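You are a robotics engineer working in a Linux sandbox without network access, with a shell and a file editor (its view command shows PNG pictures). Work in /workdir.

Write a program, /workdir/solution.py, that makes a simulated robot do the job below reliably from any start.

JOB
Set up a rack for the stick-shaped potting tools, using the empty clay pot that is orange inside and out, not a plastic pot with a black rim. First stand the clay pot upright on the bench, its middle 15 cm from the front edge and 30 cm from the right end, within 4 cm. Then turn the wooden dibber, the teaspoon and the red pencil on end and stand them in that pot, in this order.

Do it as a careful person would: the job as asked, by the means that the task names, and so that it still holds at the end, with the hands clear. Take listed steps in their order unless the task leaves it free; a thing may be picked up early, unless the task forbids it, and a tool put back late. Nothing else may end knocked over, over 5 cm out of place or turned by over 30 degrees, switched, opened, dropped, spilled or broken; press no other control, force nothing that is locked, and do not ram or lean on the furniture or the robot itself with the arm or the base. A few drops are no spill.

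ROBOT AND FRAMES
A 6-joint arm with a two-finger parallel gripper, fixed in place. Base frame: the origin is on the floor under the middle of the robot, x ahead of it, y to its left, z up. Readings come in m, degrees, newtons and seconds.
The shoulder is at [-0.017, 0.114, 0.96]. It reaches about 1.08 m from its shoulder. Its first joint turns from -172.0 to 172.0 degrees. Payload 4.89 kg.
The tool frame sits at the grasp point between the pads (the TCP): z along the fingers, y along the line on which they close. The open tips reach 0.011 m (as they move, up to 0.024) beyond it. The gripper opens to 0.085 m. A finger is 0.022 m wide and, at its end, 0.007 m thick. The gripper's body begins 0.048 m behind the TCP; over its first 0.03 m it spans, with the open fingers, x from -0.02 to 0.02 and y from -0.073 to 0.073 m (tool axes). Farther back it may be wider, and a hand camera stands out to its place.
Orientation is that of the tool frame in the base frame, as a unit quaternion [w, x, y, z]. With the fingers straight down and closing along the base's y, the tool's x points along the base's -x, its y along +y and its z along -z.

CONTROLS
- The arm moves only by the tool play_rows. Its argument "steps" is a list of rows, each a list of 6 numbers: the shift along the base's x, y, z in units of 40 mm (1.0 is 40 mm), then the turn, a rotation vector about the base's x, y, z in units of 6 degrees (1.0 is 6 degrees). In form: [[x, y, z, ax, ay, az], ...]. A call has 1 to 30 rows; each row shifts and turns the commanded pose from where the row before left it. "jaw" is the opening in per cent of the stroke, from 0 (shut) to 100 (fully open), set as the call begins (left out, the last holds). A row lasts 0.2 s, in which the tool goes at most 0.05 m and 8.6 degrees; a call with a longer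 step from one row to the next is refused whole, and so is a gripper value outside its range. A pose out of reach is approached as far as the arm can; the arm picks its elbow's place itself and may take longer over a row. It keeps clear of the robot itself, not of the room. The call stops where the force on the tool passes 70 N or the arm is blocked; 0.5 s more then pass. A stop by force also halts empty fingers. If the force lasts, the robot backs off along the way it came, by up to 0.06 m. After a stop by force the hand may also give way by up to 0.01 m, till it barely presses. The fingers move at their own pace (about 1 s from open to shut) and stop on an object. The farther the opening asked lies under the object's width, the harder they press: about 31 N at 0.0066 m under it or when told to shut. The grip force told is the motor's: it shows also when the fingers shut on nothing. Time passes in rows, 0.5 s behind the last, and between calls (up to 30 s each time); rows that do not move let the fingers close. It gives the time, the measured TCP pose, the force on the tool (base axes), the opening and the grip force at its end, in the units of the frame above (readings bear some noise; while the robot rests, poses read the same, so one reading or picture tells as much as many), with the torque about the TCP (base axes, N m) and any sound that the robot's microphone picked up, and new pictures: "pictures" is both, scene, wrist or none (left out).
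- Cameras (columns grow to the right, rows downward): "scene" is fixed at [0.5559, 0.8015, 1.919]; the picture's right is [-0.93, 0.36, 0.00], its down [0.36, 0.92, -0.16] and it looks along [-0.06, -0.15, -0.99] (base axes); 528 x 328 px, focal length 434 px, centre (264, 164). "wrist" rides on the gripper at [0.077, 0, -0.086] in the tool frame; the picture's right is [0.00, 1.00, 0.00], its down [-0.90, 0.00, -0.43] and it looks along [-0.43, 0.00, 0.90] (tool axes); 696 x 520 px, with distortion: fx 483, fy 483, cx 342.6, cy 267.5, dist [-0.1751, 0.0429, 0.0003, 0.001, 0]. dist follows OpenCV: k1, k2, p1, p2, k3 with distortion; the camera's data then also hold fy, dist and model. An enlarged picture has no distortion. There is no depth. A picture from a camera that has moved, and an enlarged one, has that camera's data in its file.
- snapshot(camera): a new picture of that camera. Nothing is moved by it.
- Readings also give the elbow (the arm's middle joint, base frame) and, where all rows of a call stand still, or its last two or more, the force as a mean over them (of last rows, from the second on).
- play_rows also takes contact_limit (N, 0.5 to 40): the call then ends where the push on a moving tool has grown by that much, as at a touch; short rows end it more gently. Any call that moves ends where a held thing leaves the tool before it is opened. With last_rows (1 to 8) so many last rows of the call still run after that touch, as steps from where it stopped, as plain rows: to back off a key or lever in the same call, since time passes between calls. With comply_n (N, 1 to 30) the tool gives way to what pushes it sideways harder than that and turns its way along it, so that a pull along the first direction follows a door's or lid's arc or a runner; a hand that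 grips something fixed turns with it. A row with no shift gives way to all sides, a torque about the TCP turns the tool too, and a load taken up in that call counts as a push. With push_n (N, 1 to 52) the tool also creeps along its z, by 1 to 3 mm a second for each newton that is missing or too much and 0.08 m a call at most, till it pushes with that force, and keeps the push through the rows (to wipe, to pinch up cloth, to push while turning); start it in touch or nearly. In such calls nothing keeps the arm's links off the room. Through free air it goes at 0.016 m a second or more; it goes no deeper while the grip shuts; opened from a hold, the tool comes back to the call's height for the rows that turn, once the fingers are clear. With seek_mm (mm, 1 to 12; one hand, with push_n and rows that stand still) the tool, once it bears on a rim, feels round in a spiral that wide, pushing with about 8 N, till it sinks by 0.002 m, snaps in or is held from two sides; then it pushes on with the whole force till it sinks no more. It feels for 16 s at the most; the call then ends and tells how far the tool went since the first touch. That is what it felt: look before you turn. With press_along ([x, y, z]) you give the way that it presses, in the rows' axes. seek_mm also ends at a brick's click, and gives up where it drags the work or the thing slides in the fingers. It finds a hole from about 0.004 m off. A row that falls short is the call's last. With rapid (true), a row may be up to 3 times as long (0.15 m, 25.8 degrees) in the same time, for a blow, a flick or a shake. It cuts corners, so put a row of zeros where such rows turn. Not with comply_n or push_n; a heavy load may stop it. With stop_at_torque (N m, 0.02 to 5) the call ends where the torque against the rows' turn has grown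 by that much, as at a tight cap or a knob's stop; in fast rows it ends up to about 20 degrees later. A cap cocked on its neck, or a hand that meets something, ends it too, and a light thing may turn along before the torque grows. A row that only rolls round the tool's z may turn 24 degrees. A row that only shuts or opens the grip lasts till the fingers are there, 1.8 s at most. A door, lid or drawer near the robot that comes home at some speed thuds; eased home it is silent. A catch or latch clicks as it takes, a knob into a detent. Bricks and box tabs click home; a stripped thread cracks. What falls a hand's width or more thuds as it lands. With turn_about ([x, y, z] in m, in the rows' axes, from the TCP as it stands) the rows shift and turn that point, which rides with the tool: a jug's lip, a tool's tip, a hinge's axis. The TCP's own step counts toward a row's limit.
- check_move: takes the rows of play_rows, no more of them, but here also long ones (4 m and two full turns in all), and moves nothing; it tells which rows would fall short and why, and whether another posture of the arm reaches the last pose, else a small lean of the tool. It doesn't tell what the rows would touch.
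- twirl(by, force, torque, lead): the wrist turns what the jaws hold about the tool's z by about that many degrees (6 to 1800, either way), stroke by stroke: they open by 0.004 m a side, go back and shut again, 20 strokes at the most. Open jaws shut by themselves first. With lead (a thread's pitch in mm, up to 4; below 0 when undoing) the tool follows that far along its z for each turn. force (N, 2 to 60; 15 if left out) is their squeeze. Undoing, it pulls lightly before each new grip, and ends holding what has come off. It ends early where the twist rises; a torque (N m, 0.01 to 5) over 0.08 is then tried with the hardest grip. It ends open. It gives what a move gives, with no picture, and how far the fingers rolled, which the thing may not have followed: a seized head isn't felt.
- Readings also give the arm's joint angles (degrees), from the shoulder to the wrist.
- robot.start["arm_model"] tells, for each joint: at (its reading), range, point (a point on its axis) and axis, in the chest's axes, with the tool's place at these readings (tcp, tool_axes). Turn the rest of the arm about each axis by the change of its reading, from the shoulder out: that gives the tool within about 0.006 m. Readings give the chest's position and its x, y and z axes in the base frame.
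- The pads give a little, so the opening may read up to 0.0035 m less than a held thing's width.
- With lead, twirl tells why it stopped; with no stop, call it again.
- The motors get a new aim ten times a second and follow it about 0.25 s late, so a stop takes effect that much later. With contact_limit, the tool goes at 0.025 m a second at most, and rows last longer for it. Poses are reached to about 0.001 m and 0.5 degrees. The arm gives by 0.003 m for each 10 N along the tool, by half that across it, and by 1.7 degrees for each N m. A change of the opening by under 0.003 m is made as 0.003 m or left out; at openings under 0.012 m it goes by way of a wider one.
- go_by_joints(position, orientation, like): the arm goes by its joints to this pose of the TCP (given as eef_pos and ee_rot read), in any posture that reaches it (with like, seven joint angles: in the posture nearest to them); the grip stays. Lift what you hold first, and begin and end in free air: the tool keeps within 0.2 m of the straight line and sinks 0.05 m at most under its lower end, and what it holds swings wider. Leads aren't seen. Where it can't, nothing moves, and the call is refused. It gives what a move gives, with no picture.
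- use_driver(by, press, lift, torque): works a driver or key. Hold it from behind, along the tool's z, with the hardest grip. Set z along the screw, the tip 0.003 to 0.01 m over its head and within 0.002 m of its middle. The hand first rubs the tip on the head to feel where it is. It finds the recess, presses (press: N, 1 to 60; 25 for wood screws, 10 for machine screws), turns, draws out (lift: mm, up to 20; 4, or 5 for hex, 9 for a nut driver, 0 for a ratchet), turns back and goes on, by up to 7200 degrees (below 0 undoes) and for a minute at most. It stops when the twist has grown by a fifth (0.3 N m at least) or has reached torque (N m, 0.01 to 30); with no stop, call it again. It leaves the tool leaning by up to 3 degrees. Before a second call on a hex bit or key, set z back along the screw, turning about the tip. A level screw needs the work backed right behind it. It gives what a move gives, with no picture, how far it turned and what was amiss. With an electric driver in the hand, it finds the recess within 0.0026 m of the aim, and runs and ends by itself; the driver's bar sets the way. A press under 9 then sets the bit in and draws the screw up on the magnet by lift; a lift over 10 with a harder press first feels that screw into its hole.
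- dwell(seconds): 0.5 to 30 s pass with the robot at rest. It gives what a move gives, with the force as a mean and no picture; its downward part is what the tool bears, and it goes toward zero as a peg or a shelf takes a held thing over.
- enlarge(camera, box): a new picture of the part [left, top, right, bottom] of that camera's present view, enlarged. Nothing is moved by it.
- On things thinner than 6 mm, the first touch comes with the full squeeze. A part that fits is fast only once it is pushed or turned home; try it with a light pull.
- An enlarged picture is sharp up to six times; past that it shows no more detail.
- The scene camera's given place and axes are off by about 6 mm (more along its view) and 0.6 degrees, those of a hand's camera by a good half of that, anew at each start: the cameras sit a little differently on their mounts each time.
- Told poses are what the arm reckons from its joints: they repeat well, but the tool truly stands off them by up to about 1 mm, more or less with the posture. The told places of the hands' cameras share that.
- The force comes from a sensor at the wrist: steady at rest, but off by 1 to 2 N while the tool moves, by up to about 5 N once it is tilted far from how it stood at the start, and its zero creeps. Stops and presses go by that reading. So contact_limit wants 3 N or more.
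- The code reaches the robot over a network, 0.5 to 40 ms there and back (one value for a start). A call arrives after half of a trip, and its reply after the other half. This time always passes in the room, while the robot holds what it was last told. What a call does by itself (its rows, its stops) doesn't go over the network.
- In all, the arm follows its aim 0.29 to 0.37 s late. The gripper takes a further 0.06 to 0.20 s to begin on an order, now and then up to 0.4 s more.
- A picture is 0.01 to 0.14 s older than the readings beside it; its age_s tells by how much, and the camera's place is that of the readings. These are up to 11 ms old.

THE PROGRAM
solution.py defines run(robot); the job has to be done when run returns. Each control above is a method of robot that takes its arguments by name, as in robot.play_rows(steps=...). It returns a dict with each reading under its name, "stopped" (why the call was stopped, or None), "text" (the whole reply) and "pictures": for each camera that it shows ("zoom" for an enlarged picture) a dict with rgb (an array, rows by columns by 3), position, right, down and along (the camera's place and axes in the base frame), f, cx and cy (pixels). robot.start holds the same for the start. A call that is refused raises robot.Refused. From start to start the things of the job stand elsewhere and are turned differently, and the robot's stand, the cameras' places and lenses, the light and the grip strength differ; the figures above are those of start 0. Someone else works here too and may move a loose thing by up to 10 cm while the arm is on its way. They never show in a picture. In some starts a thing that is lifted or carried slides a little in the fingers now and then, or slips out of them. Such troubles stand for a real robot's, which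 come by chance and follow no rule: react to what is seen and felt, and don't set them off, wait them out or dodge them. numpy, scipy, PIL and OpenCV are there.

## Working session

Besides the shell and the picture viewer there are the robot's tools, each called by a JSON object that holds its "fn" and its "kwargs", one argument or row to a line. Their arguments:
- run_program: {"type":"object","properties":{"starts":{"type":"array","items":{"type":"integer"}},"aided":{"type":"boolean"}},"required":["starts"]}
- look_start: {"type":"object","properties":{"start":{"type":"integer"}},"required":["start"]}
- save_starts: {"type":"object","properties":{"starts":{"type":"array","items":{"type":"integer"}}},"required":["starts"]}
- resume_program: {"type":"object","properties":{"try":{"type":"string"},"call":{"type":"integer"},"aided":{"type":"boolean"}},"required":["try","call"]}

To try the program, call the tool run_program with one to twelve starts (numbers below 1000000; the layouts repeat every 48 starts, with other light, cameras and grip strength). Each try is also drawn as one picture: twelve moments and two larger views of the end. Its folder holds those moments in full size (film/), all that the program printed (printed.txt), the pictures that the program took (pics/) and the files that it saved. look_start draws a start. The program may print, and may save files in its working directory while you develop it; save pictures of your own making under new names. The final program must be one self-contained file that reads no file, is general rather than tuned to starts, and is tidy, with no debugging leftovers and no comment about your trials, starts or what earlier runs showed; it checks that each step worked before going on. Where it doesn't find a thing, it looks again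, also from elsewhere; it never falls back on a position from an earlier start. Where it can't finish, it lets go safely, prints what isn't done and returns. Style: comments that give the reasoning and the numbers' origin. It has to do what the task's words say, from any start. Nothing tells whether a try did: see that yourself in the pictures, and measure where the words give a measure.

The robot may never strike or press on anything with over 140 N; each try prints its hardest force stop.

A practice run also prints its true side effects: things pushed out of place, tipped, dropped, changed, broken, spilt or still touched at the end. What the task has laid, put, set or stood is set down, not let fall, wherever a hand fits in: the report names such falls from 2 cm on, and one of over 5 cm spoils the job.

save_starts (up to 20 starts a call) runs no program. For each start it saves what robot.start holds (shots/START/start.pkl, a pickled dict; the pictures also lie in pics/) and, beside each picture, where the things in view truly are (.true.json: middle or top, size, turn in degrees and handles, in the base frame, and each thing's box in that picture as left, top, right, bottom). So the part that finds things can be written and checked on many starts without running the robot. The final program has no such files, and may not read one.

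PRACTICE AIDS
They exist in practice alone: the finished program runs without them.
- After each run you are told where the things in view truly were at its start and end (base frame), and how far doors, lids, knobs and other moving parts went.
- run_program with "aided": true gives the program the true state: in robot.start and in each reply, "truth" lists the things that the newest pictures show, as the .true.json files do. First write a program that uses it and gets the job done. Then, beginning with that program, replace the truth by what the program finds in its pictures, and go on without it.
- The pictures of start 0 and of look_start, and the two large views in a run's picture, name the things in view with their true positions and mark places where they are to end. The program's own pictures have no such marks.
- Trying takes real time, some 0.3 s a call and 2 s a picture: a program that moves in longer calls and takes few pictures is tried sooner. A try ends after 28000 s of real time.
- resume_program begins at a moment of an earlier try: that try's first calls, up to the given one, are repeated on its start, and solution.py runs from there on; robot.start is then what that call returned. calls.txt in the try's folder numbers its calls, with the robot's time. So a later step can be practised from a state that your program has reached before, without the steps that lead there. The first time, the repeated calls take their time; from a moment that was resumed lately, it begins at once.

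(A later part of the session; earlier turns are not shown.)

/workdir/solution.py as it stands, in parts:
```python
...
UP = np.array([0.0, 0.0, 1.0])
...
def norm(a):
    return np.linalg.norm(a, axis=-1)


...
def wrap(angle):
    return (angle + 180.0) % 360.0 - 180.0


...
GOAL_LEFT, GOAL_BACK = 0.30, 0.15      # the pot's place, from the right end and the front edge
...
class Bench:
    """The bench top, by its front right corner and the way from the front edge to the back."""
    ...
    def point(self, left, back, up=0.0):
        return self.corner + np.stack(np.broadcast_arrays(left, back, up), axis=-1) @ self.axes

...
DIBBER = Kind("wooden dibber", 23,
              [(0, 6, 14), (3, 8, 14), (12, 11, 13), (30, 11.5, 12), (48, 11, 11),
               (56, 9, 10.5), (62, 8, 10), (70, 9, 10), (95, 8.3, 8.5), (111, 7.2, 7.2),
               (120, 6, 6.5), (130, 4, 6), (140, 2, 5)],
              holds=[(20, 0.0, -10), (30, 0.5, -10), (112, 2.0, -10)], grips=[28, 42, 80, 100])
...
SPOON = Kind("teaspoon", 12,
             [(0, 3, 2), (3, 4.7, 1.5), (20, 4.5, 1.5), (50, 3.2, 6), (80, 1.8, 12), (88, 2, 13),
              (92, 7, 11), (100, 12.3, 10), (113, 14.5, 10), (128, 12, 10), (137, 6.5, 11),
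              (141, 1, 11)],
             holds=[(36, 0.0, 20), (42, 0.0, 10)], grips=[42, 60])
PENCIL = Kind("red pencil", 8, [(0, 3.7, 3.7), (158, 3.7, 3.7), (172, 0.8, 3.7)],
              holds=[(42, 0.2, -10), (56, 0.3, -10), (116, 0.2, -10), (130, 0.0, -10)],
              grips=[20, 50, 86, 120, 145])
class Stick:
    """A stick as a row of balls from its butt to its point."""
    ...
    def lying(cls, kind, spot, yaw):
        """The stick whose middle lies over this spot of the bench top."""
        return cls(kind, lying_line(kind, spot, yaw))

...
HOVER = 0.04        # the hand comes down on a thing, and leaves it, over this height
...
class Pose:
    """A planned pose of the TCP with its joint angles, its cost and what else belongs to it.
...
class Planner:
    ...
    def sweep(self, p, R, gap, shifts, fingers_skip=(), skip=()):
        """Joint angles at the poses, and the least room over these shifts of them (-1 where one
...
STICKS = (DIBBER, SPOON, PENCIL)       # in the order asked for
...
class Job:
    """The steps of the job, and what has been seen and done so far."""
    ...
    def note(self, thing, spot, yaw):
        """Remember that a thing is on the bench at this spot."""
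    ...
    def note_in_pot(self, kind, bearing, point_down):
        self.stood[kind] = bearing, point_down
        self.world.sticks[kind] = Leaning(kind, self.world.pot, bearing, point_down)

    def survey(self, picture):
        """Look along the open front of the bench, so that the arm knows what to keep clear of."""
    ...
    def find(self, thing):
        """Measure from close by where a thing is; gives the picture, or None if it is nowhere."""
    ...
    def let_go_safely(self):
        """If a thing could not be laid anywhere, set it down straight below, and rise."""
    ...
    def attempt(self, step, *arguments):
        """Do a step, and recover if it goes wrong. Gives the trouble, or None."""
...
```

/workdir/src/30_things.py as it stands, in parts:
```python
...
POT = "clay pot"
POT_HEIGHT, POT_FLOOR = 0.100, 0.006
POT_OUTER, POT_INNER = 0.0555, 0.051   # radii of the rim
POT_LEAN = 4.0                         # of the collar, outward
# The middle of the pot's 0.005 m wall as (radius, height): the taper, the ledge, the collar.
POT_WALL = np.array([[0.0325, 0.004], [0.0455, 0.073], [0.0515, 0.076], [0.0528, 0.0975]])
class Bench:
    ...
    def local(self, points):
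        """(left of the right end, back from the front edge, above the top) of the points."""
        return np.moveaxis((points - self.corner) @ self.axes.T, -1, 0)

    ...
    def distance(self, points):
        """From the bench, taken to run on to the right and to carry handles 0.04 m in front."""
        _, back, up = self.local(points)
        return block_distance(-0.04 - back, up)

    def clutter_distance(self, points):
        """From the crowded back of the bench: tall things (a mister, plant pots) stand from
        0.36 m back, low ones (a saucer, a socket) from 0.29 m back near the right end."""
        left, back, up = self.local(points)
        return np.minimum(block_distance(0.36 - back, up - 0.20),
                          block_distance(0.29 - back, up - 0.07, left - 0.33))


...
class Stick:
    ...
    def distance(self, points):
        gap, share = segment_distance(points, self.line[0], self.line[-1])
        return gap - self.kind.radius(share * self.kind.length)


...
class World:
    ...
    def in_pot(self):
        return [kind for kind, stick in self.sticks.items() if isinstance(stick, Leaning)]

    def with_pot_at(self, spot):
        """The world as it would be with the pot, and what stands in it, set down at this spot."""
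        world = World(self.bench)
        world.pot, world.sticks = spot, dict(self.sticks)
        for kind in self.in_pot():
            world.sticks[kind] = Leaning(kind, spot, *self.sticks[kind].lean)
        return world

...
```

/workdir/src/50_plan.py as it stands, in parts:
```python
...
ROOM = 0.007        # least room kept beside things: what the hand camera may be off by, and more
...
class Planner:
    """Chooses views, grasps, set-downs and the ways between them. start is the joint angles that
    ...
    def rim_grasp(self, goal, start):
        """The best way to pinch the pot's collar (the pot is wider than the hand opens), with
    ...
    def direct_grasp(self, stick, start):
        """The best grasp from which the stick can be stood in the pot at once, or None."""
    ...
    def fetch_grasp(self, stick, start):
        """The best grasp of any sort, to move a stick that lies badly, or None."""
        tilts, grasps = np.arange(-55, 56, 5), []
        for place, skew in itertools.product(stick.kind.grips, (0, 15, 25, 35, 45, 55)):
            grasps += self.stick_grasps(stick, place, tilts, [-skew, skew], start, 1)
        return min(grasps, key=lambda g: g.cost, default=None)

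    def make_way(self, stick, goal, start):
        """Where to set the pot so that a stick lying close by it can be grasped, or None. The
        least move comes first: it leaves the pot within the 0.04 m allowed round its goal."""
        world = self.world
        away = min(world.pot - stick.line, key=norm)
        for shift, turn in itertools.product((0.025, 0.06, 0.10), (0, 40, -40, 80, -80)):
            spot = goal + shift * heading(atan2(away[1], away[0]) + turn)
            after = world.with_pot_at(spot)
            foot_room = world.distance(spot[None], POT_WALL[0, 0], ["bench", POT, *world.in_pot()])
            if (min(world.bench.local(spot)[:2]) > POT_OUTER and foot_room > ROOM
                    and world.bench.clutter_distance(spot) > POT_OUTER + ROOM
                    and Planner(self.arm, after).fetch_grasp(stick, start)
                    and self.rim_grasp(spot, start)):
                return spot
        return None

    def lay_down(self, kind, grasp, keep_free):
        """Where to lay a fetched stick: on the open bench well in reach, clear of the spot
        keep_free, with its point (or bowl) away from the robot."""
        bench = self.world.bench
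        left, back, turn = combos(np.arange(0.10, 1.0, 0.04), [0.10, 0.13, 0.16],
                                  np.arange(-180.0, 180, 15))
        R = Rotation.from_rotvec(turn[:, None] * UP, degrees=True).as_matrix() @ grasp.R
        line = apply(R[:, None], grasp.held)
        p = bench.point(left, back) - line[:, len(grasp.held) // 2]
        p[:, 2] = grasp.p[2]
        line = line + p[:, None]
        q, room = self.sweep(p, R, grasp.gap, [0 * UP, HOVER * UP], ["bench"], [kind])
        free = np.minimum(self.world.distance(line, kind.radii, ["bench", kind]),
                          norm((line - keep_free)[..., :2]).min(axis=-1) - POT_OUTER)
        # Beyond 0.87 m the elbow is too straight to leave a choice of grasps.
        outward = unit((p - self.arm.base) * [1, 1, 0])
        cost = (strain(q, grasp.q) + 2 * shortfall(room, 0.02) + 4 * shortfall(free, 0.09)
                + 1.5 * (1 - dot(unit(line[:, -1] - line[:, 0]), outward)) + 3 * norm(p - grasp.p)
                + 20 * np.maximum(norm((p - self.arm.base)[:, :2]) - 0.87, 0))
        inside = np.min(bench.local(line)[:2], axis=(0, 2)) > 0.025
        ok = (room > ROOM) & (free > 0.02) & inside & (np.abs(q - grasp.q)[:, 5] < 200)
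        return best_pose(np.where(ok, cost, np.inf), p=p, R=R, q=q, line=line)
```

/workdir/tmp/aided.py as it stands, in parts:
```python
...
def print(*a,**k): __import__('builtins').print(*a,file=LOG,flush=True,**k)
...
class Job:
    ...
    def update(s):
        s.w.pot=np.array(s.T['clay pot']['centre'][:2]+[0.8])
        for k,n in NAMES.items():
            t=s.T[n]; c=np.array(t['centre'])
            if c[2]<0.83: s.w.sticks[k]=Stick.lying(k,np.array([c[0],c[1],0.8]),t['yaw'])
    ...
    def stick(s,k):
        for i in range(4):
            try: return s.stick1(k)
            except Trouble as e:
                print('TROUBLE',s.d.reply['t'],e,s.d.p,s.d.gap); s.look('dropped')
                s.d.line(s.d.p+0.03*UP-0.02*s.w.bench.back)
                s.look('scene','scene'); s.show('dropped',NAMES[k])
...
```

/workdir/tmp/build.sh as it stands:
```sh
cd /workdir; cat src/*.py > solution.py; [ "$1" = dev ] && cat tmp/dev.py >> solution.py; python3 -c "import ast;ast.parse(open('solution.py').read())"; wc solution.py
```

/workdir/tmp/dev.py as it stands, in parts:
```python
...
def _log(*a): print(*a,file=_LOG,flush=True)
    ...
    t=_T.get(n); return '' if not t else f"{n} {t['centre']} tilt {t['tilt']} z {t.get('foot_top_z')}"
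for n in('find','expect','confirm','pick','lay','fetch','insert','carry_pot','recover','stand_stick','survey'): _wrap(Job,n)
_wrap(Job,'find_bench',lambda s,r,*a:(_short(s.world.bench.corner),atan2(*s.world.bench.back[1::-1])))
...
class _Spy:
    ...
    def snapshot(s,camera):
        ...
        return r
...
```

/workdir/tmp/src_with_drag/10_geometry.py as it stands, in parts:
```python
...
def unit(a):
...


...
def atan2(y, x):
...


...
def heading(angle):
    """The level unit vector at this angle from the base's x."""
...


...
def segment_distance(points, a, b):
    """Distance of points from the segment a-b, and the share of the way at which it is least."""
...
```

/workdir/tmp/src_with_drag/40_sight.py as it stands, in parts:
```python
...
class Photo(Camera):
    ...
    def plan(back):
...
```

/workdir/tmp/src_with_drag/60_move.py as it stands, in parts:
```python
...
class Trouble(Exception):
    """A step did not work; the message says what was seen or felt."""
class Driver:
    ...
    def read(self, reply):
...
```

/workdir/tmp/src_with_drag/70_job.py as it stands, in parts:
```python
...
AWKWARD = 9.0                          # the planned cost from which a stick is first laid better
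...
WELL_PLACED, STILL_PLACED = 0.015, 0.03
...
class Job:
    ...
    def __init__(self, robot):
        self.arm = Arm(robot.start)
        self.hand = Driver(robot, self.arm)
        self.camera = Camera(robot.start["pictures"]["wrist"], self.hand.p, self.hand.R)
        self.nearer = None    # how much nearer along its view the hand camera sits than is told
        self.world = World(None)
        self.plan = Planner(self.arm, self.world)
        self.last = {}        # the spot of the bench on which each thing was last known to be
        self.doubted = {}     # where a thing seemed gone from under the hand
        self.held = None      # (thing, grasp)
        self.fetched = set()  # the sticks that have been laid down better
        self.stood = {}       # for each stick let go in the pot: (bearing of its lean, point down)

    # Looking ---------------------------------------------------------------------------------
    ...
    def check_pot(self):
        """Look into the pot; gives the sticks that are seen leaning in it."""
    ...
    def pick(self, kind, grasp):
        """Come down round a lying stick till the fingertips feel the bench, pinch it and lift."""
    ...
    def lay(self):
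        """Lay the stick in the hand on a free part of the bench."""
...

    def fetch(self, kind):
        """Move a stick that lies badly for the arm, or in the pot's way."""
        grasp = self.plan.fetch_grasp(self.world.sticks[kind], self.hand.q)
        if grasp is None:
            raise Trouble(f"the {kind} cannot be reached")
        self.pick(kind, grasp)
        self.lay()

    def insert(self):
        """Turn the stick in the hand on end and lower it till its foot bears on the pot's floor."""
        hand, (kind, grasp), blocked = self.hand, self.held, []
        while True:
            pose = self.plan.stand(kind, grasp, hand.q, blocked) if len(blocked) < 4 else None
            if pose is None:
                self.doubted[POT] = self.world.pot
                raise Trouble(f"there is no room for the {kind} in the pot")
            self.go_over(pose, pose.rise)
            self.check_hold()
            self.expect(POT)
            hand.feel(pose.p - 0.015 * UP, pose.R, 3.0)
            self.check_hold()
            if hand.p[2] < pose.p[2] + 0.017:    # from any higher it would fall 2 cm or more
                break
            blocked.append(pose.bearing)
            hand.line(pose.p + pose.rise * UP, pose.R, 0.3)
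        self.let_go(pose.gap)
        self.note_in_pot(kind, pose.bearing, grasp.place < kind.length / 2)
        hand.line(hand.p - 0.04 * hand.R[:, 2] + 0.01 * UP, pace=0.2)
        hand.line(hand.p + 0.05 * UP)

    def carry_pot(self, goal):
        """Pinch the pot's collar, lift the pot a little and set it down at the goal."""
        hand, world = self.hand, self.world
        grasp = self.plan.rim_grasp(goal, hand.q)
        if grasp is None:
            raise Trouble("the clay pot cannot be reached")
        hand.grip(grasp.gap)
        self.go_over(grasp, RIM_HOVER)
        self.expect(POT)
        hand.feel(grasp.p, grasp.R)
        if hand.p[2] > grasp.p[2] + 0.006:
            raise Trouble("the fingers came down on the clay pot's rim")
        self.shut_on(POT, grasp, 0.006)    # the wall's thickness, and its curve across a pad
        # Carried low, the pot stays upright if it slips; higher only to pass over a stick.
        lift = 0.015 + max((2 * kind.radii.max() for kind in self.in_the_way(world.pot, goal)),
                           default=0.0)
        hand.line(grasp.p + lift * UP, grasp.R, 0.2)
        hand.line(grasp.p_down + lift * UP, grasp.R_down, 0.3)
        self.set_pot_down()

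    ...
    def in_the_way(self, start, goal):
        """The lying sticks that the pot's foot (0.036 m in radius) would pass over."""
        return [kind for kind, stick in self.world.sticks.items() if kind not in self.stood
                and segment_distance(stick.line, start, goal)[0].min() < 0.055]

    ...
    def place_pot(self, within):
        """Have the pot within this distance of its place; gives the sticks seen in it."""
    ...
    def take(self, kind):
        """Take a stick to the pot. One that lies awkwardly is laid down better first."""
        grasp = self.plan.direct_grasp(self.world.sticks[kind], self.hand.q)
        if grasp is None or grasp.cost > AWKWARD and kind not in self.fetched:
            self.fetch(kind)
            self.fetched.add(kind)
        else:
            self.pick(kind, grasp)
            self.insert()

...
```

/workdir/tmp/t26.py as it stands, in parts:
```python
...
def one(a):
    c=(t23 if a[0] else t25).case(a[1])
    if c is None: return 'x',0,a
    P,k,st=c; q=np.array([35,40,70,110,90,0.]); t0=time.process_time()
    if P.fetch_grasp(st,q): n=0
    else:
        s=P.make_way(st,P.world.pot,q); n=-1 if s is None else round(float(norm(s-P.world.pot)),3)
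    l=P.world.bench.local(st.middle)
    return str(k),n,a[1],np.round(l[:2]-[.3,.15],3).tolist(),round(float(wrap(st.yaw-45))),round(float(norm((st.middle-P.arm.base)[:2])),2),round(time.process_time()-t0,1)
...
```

View /workdir/runs/024_start42/pics/002_wrist.png

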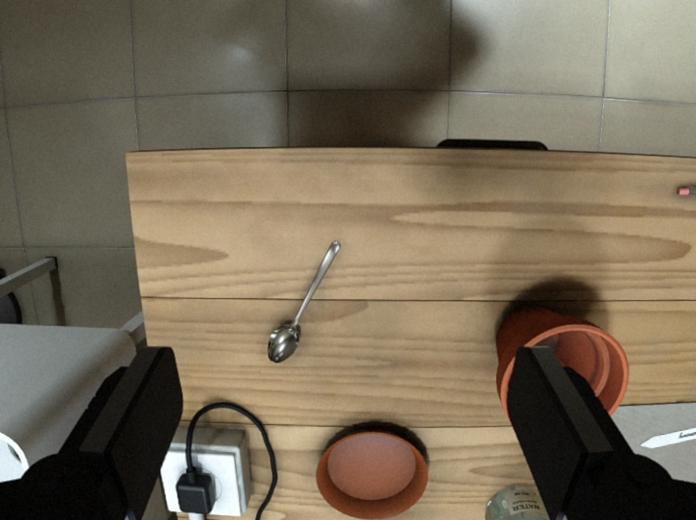

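View /workdir/runs/024_start42/film.png

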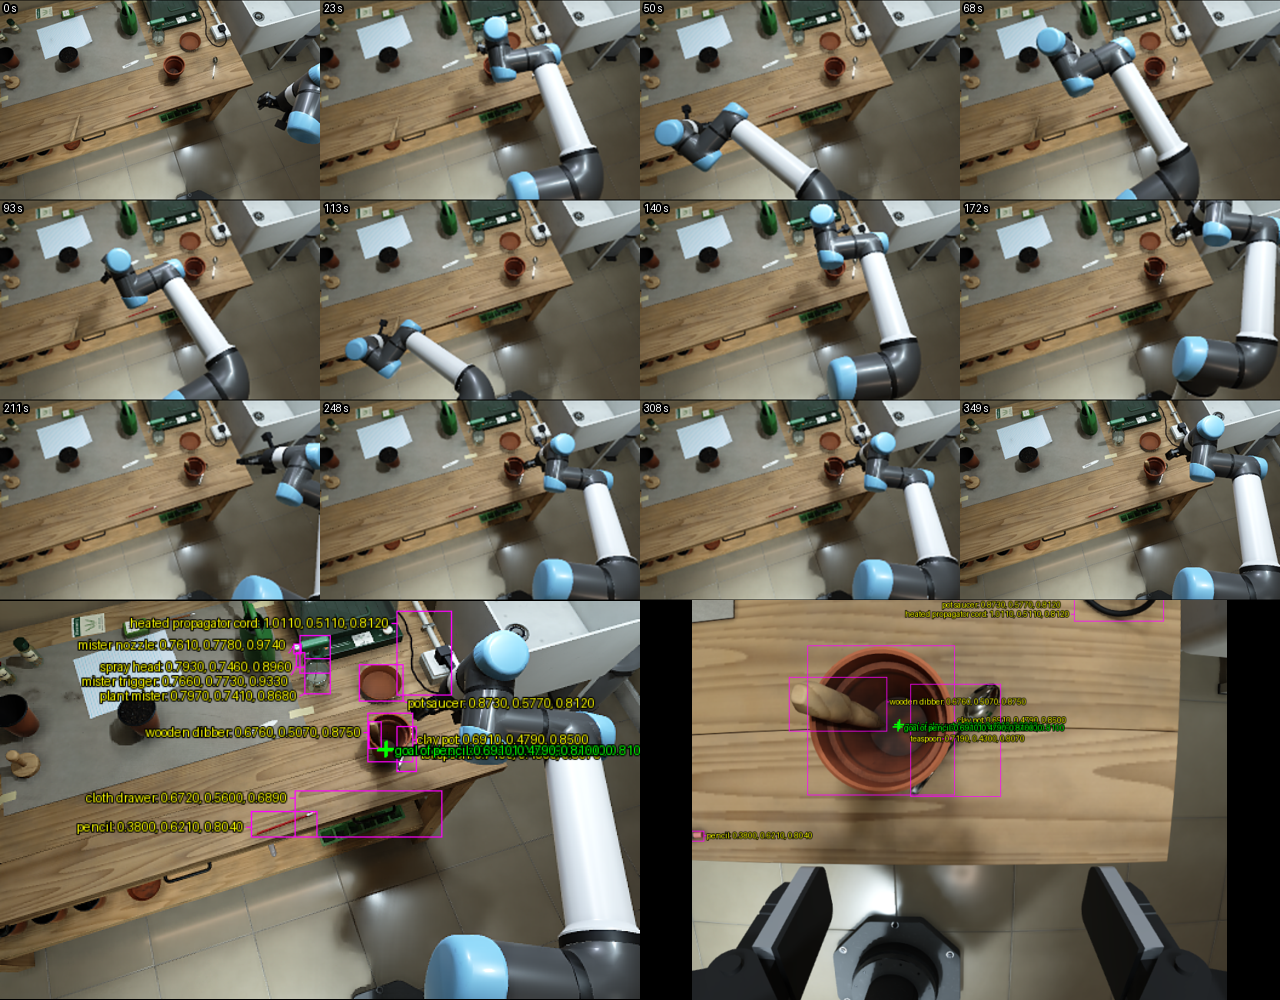

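```bash
cd /workdir && python3 - <<'E'
p='src/50_plan.py'; s=open(p).read()
a=s.index('    def make_way(self'); b=s.index('    def lay_down(self')
new='''    def aside(self, stick, start):
        """Where to set the pot so that a stick lying close by it can be grasped, or None. The
        least move is tried first: it leaves the pot within the 0.04 m allowed round its place."""
        world = self.world
        away = min(world.pot - stick.line, key=norm)
        for shift, turn in itertools.product((0.025, 0.06, 0.10), (0, 40, -40, 80, -80)):
            spot = world.pot + shift * heading(atan2(away[1], away[0]) + turn)
            foot_room = world.distance(spot[None], POT_FOOT, ["bench", POT, *world.in_pot()])
            if (foot_room > ROOM and min(world.bench.local(spot)[:2]) > POT_OUTER
                    and world.bench.clutter_distance(spot) > POT_OUTER + ROOM
                    and Planner(self.arm, world.with_pot_at(spot)).fetch_grasp(stick, start)
                    and self.rim_grasp(spot, start)):
                return spot
        return None

'''
s=s[:a]+new+s[b:]
open(p,'w').write(s)
p='src/30_things.py'; s=open(p).read()
s=s.replace('''POT_OUTER, POT_INNER = 0.0555, 0.051   # radii of the rim
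''','''POT_OUTER, POT_INNER = 0.0555, 0.051   # radii of the rim
POT_FOOT = 0.036                       # radius of the foot
''')
open(p,'w').write(s)
p='src/70_job.py'; s=open(p).read()
s=s.replace('''        self.fetched = set()  # the sticks that have been laid down better
''','''        self.fetched = set()  # the sticks that have been laid down better
        self.aside = False    # whether the pot has been set aside to get at a stick
''')
old=s[s.index('    def fetch(self, kind):'):s.index('    def insert(self):')]
new='''    def fetch(self, kind):
        """Move a stick that lies badly for the arm, or in the pot's way. If the hand has no room
        beside the pot, that is set aside instead, and put back once the stick is away."""
        grasp = self.plan.fetch_grasp(self.world.sticks[kind], self.hand.q)
        if grasp is None:
            self.set_pot_aside(kind)
            return
        self.pick(kind, grasp)
        self.lay()
        self.fetched.add(kind)
        if self.aside:
            self.aside = False
            self.place_pot(WELL_PLACED)

    def set_pot_aside(self, kind):
        self.check_pot()
        spot = self.plan.aside(self.world.sticks[kind], self.hand.q)
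        if spot is None:
            raise Trouble(f"the {kind} cannot be reached")
        self.aside = True
        self.carry_pot(spot)
        self.check_pot()

'''
s=s.replace(old,new)
s=s.replace('''        grasp = self.plan.direct_grasp(self.world.sticks[kind], self.hand.q)
        if grasp is None or grasp.cost > AWKWARD and kind not in self.fetched:
            self.fetch(kind)
            self.fetched.add(kind)
''','''        grasp = None if self.aside else self.plan.direct_grasp(self.world.sticks[kind], self.hand.q)
        if grasp is None or grasp.cost > AWKWARD and kind not in self.fetched:
            self.fetch(kind)
''')
s=s.replace('''        # Carried low, the pot stays upright if it slips; higher only to pass over a stick.
        lift = 0.015 + max((2 * kind.radii.max() for kind in self.in_the_way(world.pot, goal)),
                           default=0.0)
''','''        # Carried low, the pot stays upright if it slips; higher only to pass over a stick. One
        # that it moves straight away from is out of its way after the first 0.02 m.
        passed = self.in_the_way(world.pot + 0.02 * unit(goal - world.pot), goal)
        lift = 0.015 + max((2 * kind.radii.max() for kind in passed), default=0.0)
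''')
s=s.replace('''        """The lying sticks that the pot's foot (0.036 m in radius) would pass over."""
        return [kind for kind, stick in self.world.sticks.items() if kind not in self.stood
                and segment_distance(stick.line, start, goal)[0].min() < 0.055]''','''        """The lying sticks that the pot's foot would pass over; none is over 0.03 m wide."""
        return [kind for kind, stick in self.world.sticks.items() if kind not in self.stood
                and segment_distance(stick.line, start, goal)[0].min() < POT_FOOT + 0.019]''')
open(p,'w').write(s)
E
sed -i "s/'stand_stick','survey')/'stand_stick','survey','set_pot_aside')/" tmp/dev.py
sed -i 's/P.make_way(st,P.world.pot,q)/P.aside(st,q)/' tmp/t26.py
sh tmp/build.sh dev; awk 'length>100' src/*.py
```

```text
 1538  9795 78936 solution.py
```

{"fn": "run_program", "kwargs": {
  "starts": [42],
  "aided": true
}}

```text
start 42: the program ran to its end; ended at 357 s after 176 calls; force stops 0; side effects: none; picture: runs/026_start42/film.png
truly, at the start (base frame, m): clay pot middle [0.65, 0.575, 0.85], turned -118.0 degrees; potting bench top [0.254, 0.891, 0.8], turned -45.0 degrees; wooden dibber middle [0.156, 0.874, 0.81], turned 18.0 degrees; teaspoon middle [0.783, 0.389, 0.807], turned 17.0 degrees; pencil middle [0.38, 0.621, 0.804], turned 138.0 degrees
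truly, at the end (base frame, m): clay pot middle [0.687, 0.48, 0.85], turned -116.0 degrees; potting bench top [0.254, 0.891, 0.8], turned -45.0 degrees; wooden dibber middle [0.671, 0.507, 0.875], turned -69.0 degrees; teaspoon middle [0.722, 0.494, 0.874], turned -155.0 degrees; pencil middle [0.706, 0.463, 0.875], turned 151.0 degrees; spray head middle [0.793, 0.746, 0.896], turned -45.0 degrees; pot saucer middle [0.873, 0.577, 0.812], turned -45.0 degrees; mister nozzle middle [0.761, 0.778, 0.974], turned to 90.0 degrees (shut 0.0, open 90.0); heated propagator plug middle [1.004, 0.446, 0.848], turned -45.0 degrees; mister trigger middle [0.766, 0.773, 0.933], turned to -0.0 degrees (shut 0.0, open 20.0); plant mister middle [0.797, 0.741, 0.868], turned -45.0 degrees; cloth drawer middle [0.672, 0.56, 0.689], slid to 0.0 (shut 0.0, open 0.3); heated propagator cord middle [1.011, 0.511, 0.812]
truly, parts that move: mister nozzle turns from 0 (shut) to 90 (open) degrees: 90 at the start, 90 to 90 on the way, 90 at the end; mister trigger turns from 0 (shut) to 20 (open) degrees: -0 at the start, -0 to -0 on the way, -0 at the end; cloth drawer slides from 0 (shut) to 300 (open) mm: 0 at the start, 0 to 0 on the way, 0 at the end; thermostat dial turns from -90 (shut) to 90 (open) degrees: -90 at the start, -90 to -90 on the way, -90 at the end; label drawer slides from 0 (shut) to 300 (open) mm: 0 at the start, 0 to 0 on the way, 0 at the end; propagator lid turns from 0 (shut) to 98 (open) degrees: -0 at the start, -0 to -0 on the way, -0 at the end
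Setback at 114 s: stopped in row 6: the held thing left the tool; the commanded pose is now the measured one.
Setback at 305 s: stopped in row 7: the held thing left the tool; the commanded pose is now the measured one.
The clay pot is in its place, with the dibber, the teaspoon and the pencil in it.
2 troubles: 114s stand_stick wooden dibber/pick wooden dibber: stopped in row 6: SLIP | 305s stand_stick red pencil/insert: stopped in row 7: SLIP
```

{"fn": "save_starts", "kwargs": {
  "starts": [42]
}}

```text
shots/42: start.pkl, pics/000_scene.true.json, pics/000_wrist.true.json
```

```bash
cd /workdir && awk '$2>140 && $2<166' runs/024_start42/calls.txt; head -3 runs/024_start42/calls.txt
```

```text
66 140.1 s play_rows
67 141.8 s play_rows
68 141.8 s snapshot
69 143.8 s play_rows
70 143.8 s snapshot
71 145.9 s play_rows
72 150.8 s play_rows
73 150.8 s snapshot
74 151.8 s play_rows
75 153.6 s play_rows
76 156.9 s play_rows
77 158.6 s play_rows
78 158.6 s snapshot
79 160.7 s play_rows
80 160.7 s snapshot
81 161.9 s play_rows
82 163.2 s play_rows
83 164.5 s play_rows
84 164.5 s snapshot
85 165.8 s play_rows
1 4.0 s play_rows
2 4.0 s snapshot
3 6.0 s play_rows
```

```bash
cd /workdir && cat > tmp/mk_resume.py <<'E'
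import pickle,numpy as np,sys
s=pickle.load(open('shots/42/start.pkl','rb'))
def plain(v):
    if isinstance(v,np.ndarray): return v.tolist()
    if isinstance(v,dict): return {k:plain(x) for k,x in v.items()}
    if isinstance(v,(list,tuple)): return [plain(x) for x in v]
    return v
extra={k:plain(s[k]) for k in('arm_model','chest position')}
open('solution.py','a').write(f'''

def _run(robot):
    start=dict(robot.start); start.update({extra!r})
    start['pictures']={{c:robot.snapshot_raw(c) for c in ('wrist','scene')}}
    robot.start=start
    job=Job(robot)
    back=heading(45.); job.world.bench=Bench(np.array([0.254,0.891,0.8])+0.9*heading(-45.)-0.13*back,back)
    job.note(POT,np.array([0.691,0.479,0.8]),0.); job.note_in_pot(DIBBER,120.,True)
    job.note(PENCIL,np.array([0.38,0.621,0.8]),138.); job.note(SPOON,np.array([0.74,0.44,0.8]),17.)
    job.check_pot()
    for st in ((job.stand_stick,SPOON),(job.stand_stick,PENCIL),(job.confirm,)):
        print(job.attempt(*st))
_Spy.snapshot_raw=lambda s,c: s.r.snapshot(camera=c)['pictures'][c]
''')
E
sh tmp/build.sh dev && python3 tmp/mk_resume.py
```

```text
 1538  9795 78936 solution.py
```

{"fn": "resume_program", "kwargs": {
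  "try": "024_start42",
  "call": 80,
  "aided": true
}}

```text
start 42: the program ran to its end; ended at 339 s after 95 calls; force stops 0; side effects: none; picture: runs/028_start42/film.png
truly, at the start (base frame, m): clay pot middle [0.65, 0.575, 0.85], turned -118.0 degrees; potting bench top [0.254, 0.891, 0.8], turned -45.0 degrees; wooden dibber middle [0.156, 0.874, 0.81], turned 18.0 degrees; teaspoon middle [0.783, 0.389, 0.807], turned 17.0 degrees; pencil middle [0.38, 0.621, 0.804], turned 138.0 degrees
truly, at the end (base frame, m): clay pot middle [0.695, 0.48, 0.85], turned -116.0 degrees; potting bench top [0.254, 0.891, 0.8], turned -45.0 degrees; wooden dibber middle [0.681, 0.508, 0.875], turned -73.0 degrees; teaspoon middle [0.724, 0.464, 0.868], turned 130.0 degrees; pencil middle [0.693, 0.451, 0.877], turned 112.0 degrees; spray head middle [0.793, 0.746, 0.896], turned -45.0 degrees; pot saucer middle [0.873, 0.577, 0.812], turned -45.0 degrees; mister nozzle middle [0.761, 0.778, 0.974], turned to 90.0 degrees (shut 0.0, open 90.0); heated propagator plug middle [1.004, 0.446, 0.848], turned -45.0 degrees; mister trigger middle [0.766, 0.773, 0.933], turned to -0.0 degrees (shut 0.0, open 20.0); plant mister middle [0.797, 0.741, 0.868], turned -45.0 degrees; cloth drawer middle [0.672, 0.56, 0.689], slid to 0.0 (shut 0.0, open 0.3); heated propagator cord middle [1.011, 0.511, 0.812]; thermostat dial middle [1.03, 0.628, 0.842], turned to -90.0 degrees (shut -90.0, open 90.0)
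truly, parts that move: mister nozzle turns from 0 (shut) to 90 (open) degrees: 90 at the start, 90 to 90 on the way, 90 at the end; mister trigger turns from 0 (shut) to 20 (open) degrees: -0 at the start, -0 to -0 on the way, -0 at the end; cloth drawer slides from 0 (shut) to 300 (open) mm: 0 at the start, 0 to 0 on the way, 0 at the end; thermostat dial turns from -90 (shut) to 90 (open) degrees: -90 at the start, -90 to -90 on the way, -90 at the end; label drawer slides from 0 (shut) to 300 (open) mm: 0 at the start, 0 to 0 on the way, 0 at the end; propagator lid turns from 0 (shut) to 98 (open) degrees: -0 at the start, -0 to -0 on the way, -0 at the end
None
None
None
0 troubles:
```

```bash
cd /workdir && cut -c1-170 runs/028_start42/log.txt | head -90
```

```text
  161  find clay pot
  162     ->fits clay pot 0.90e(-1,2) 0.90e(-2,2)
  162 ->check_pot {'wooden dibber': '116.0000'} nearer 0.0032137810478502266 wooden dibber [0.676, 0.507, 0.875] tilt 76 z [0.804, 0.946]
  162stand_stick teaspoon
  162  find teaspoon
  164     ->fits teaspoon 0.47e(0,3,-8)
  168     ->fits teaspoon 0.52e(0,-2,1)
  171     ->fits teaspoon 0.53e(1,-4,4)
  171   ->direct_grasp None
  171  fetch teaspoon
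  171    set_pot_aside teaspoon
  171        find clay pot
  173           ->fits clay pot 0.92e(-1,0) 0.92e(-1,0) 0.91e(-1,1)
  173       ->check_pot {'wooden dibber': '116.0000'} nearer 0.0032137810478502266 wooden dibber [0.676, 0.507, 0.875] tilt 76 z [0.804, 0.946]
  173      carry_pot [0.686, 0.504, 0.8]
  177        expect clay pot
        agrees clay pot seen 0.83 score 0.81 e(-1,0)
  181         ->feel False [0.0, -0.0, -0.001] gap 0.0316
  182           ->grip 0.0068
  187         ->feel True [0.001, 0.0, 0.013] gap 0.0068
  190        find clay pot
  193           ->fits clay pot 0.91e(-1,1) 0.91e(-1,1)
  193       ->check_pot {'wooden dibber': '116.0000'} nearer 0.0032137810478502266 wooden dibber [0.673, 0.53, 0.875] tilt 76 z [0.804, 0.947]
  193  find teaspoon
  195     ->fits teaspoon 0.73e(1,-1,-0) 0.73e(1,-1,-0)
  195  fetch teaspoon
  195    pick teaspoon <cost=7.359 place=0.06 tilt=-15.0 skew=-55.0 q=[19, 50, 65, 109, 76, 66]>
  201      expect teaspoon
        agrees teaspoon seen 0.78 score 0.34 e(1,-1,-0)
  204       ->feel True [0.0, 0.001, 0.002] gap 0.0651
  207         ->grip 0.0028
  209    lay
  216       ->feel True [0.0, -0.0, 0.008] gap 0.0028
  219      find clay pot
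  224         ->fits clay pot 0.92e(-1,1) 0.92e(-1,1)
  224     ->check_pot {'wooden dibber': '116.0000'} nearer 0.0032137810478502266 wooden dibber [0.673, 0.53, 0.875] tilt 76 z [0.804, 0.947]
  224    carry_pot [0.692, 0.481, 0.8]
  228      expect clay pot
        agrees clay pot seen 0.84 score 0.78 e(-1,1)
  232       ->feel False [0.0, -0.0, 0.0] gap 0.0325
  233         ->grip 0.0077
  238       ->feel True [0.0, 0.0, 0.013] gap 0.0077
  241      find clay pot
  244         ->fits clay pot 0.91e(-1,-0) 0.91e(-1,-0) 0.90e(-1,-1)
  244     ->check_pot {'wooden dibber': '114.0000'} nearer 0.0032137810478502266 wooden dibber [0.681, 0.508, 0.875] tilt 76 z [0.804, 0.946]
  244  find teaspoon
  247     ->fits teaspoon 0.62e(1,-0,1)
  247   ->direct_grasp <cost=5.772 place=0.036 tilt=30.0 skew=0.0 q=[10, 40, 99, 166, 76, 155]>
  247  pick teaspoon <cost=5.772 place=0.036 tilt=30.0 skew=0.0 q=[10, 40, 99, 166, 76, 155]>
  254    expect teaspoon
        agrees teaspoon seen 1.00 score 0.69 e(1,-0,1)
  257     ->feel True [0.0, -0.001, 0.007] gap 0.0357
  260       ->grip 0.0081
  262  insert
  262     ->stand <cost=5.481 bearing=15.0 q=[19, 42, 99, 194, 67, -12]>
  272    expect clay pot
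  282     ->feel True [0.001, 0.0, 0.015] gap 0.0028
  287    find clay pot
  294       ->fits clay pot 0.88e(-1,1) 0.88e(-1,-0) 0.70e(-0,3)
  294   ->check_pot {'wooden dibber': '114.0000', 'teaspoon': '318.0000'} nearer 0.0032137810478502266 wooden dibber [0.681, 0.508, 0.875] tilt 76 z [0.804, 0.946]; teasp
  294stand_stick red pencil
  294  find red pencil
  297     ->fits red pencil 0.98e(-1,0,0) 0.98e(-2,0,0) 0.79e(-8,6,-178)
  297   ->direct_grasp <cost=2.866 place=0.042 tilt=20.0 skew=0.0 q=[41, 37, 91, 125, 70, 82]>
  297  pick red pencil <cost=2.866 place=0.042 tilt=20.0 skew=0.0 q=[41, 37, 91, 125, 70, 82]>
  303    expect red pencil
        agrees red pencil seen 1.00 score 0.98 e(-1,0,0)
  307     ->feel True [0.0, -0.0, 0.007] gap 0.0353
  310       ->grip 0.0077
  311  insert
  311     ->stand <cost=2.617 bearing=270.0 q=[40, 50, 60, 99, 144, 107]>
  316    expect clay pot
  326     ->feel True [-0.0, -0.0, 0.016] gap 0.0077
  332    find clay pot
  337       ->fits clay pot 0.86e(-2,0) 0.84e(-1,-0)
  337   ->check_pot {'wooden dibber': '114.0000', 'red pencil': '278.0000', 'teaspoon': '318.0000'} nearer 0.0032137810478502266 wooden dibber [0.681, 0.508, 0.875] tilt 
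  337confirm
  337    find clay pot
  339       ->fits clay pot 0.85e(-2,0) 0.84e(-1,-0)
  339   ->check_pot {'wooden dibber': '114.0000', 'red pencil': '278.0000', 'teaspoon': '318.0000'} nearer 0.0032137810478502266 wooden dibber [0.681, 0.508, 0.875] tilt 
cpu 11.417657734
```

View /workdir/runs/028_start42/film.png

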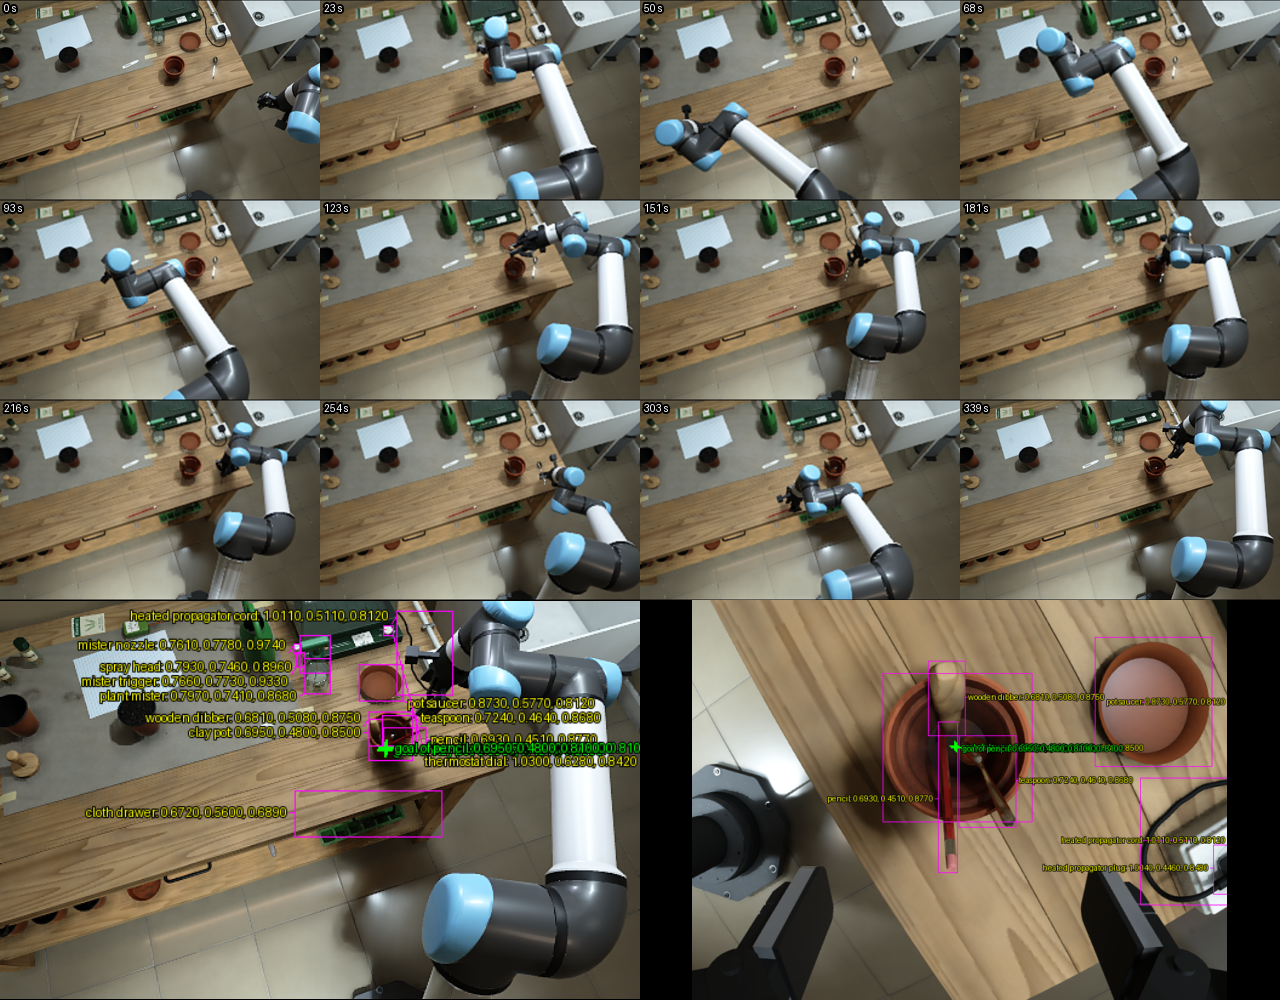

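```bash
cd /workdir && cat > tmp/stage.py <<'E'


def _run(robot):
    job=Job(robot); job.survey(robot.start['pictures']['scene']); job.check_pot()
    rng=np.random.default_rng(int(1e4*abs(job.world.pot[0]))+int(robot.start['pictures']['scene']['rgb'].sum()%1000))
    kind=(SPOON,SPOON,DIBBER,PENCIL)[rng.integers(4)]
    bench=job.world.bench; goal=bench.point(GOAL_LEFT,GOAL_BACK)
    def lay_down(kind,grasp,keep):
        for _ in range(3000):
            b=rng.uniform(0,360); yaw=b+rng.choice([90,-90])+rng.uniform(-35,35); spot=goal+rng.uniform(.045,.075)*heading(b)
            st=Stick.lying(kind,spot,yaw); d=(norm((st.line-goal)[:,:2])-kind.radii).min()
            if not .040<d<.052: continue
            turn=wrap(yaw-Stick(kind,grasp.held@grasp.R.T).yaw)
            R=Rotation.from_rotvec(turn*UP,degrees=True).as_matrix()@grasp.R
            p=spot-R@grasp.held[10]; p[2]=grasp.p[2]
            q,room=job.plan.sweep(p[None],R[None],grasp.gap,[0*UP,HOVER*UP],['bench'],[kind])
            if room[0]>ROOM and job.world.distance(st.line,kind.radii,['bench',kind])>.01 and abs(q[0,5]-grasp.q[5])<200:
                print('staged',kind,'bearing',round(b),'yaw',round(yaw),'d',round(d,3)); return Pose(p,R,q[0],0)
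    job.plan.lay_down=lay_down
    for _ in range(4):
        if job.find(kind) and not job.attempt(job.fetch,kind): break
    del job.plan.lay_down; job.fetched.clear()
    for _ in range(4):
        job.check_pot()
        if norm(job.world.pot-goal)<.015: break
        job.attempt(job.carry_pot,goal)
    _log('=========== staged')
    for st in [(job.stand_stick,k) for k in STICKS]+[(job.confirm,)]:
        t=job.attempt(*st) and job.attempt(*st)
        if t: print('STOP',t); job.let_go_safely(); return
    print('DONE')
E
sh tmp/build.sh dev && cat tmp/stage.py >> solution.py
```

```text
 1538  9795 78936 solution.py
```

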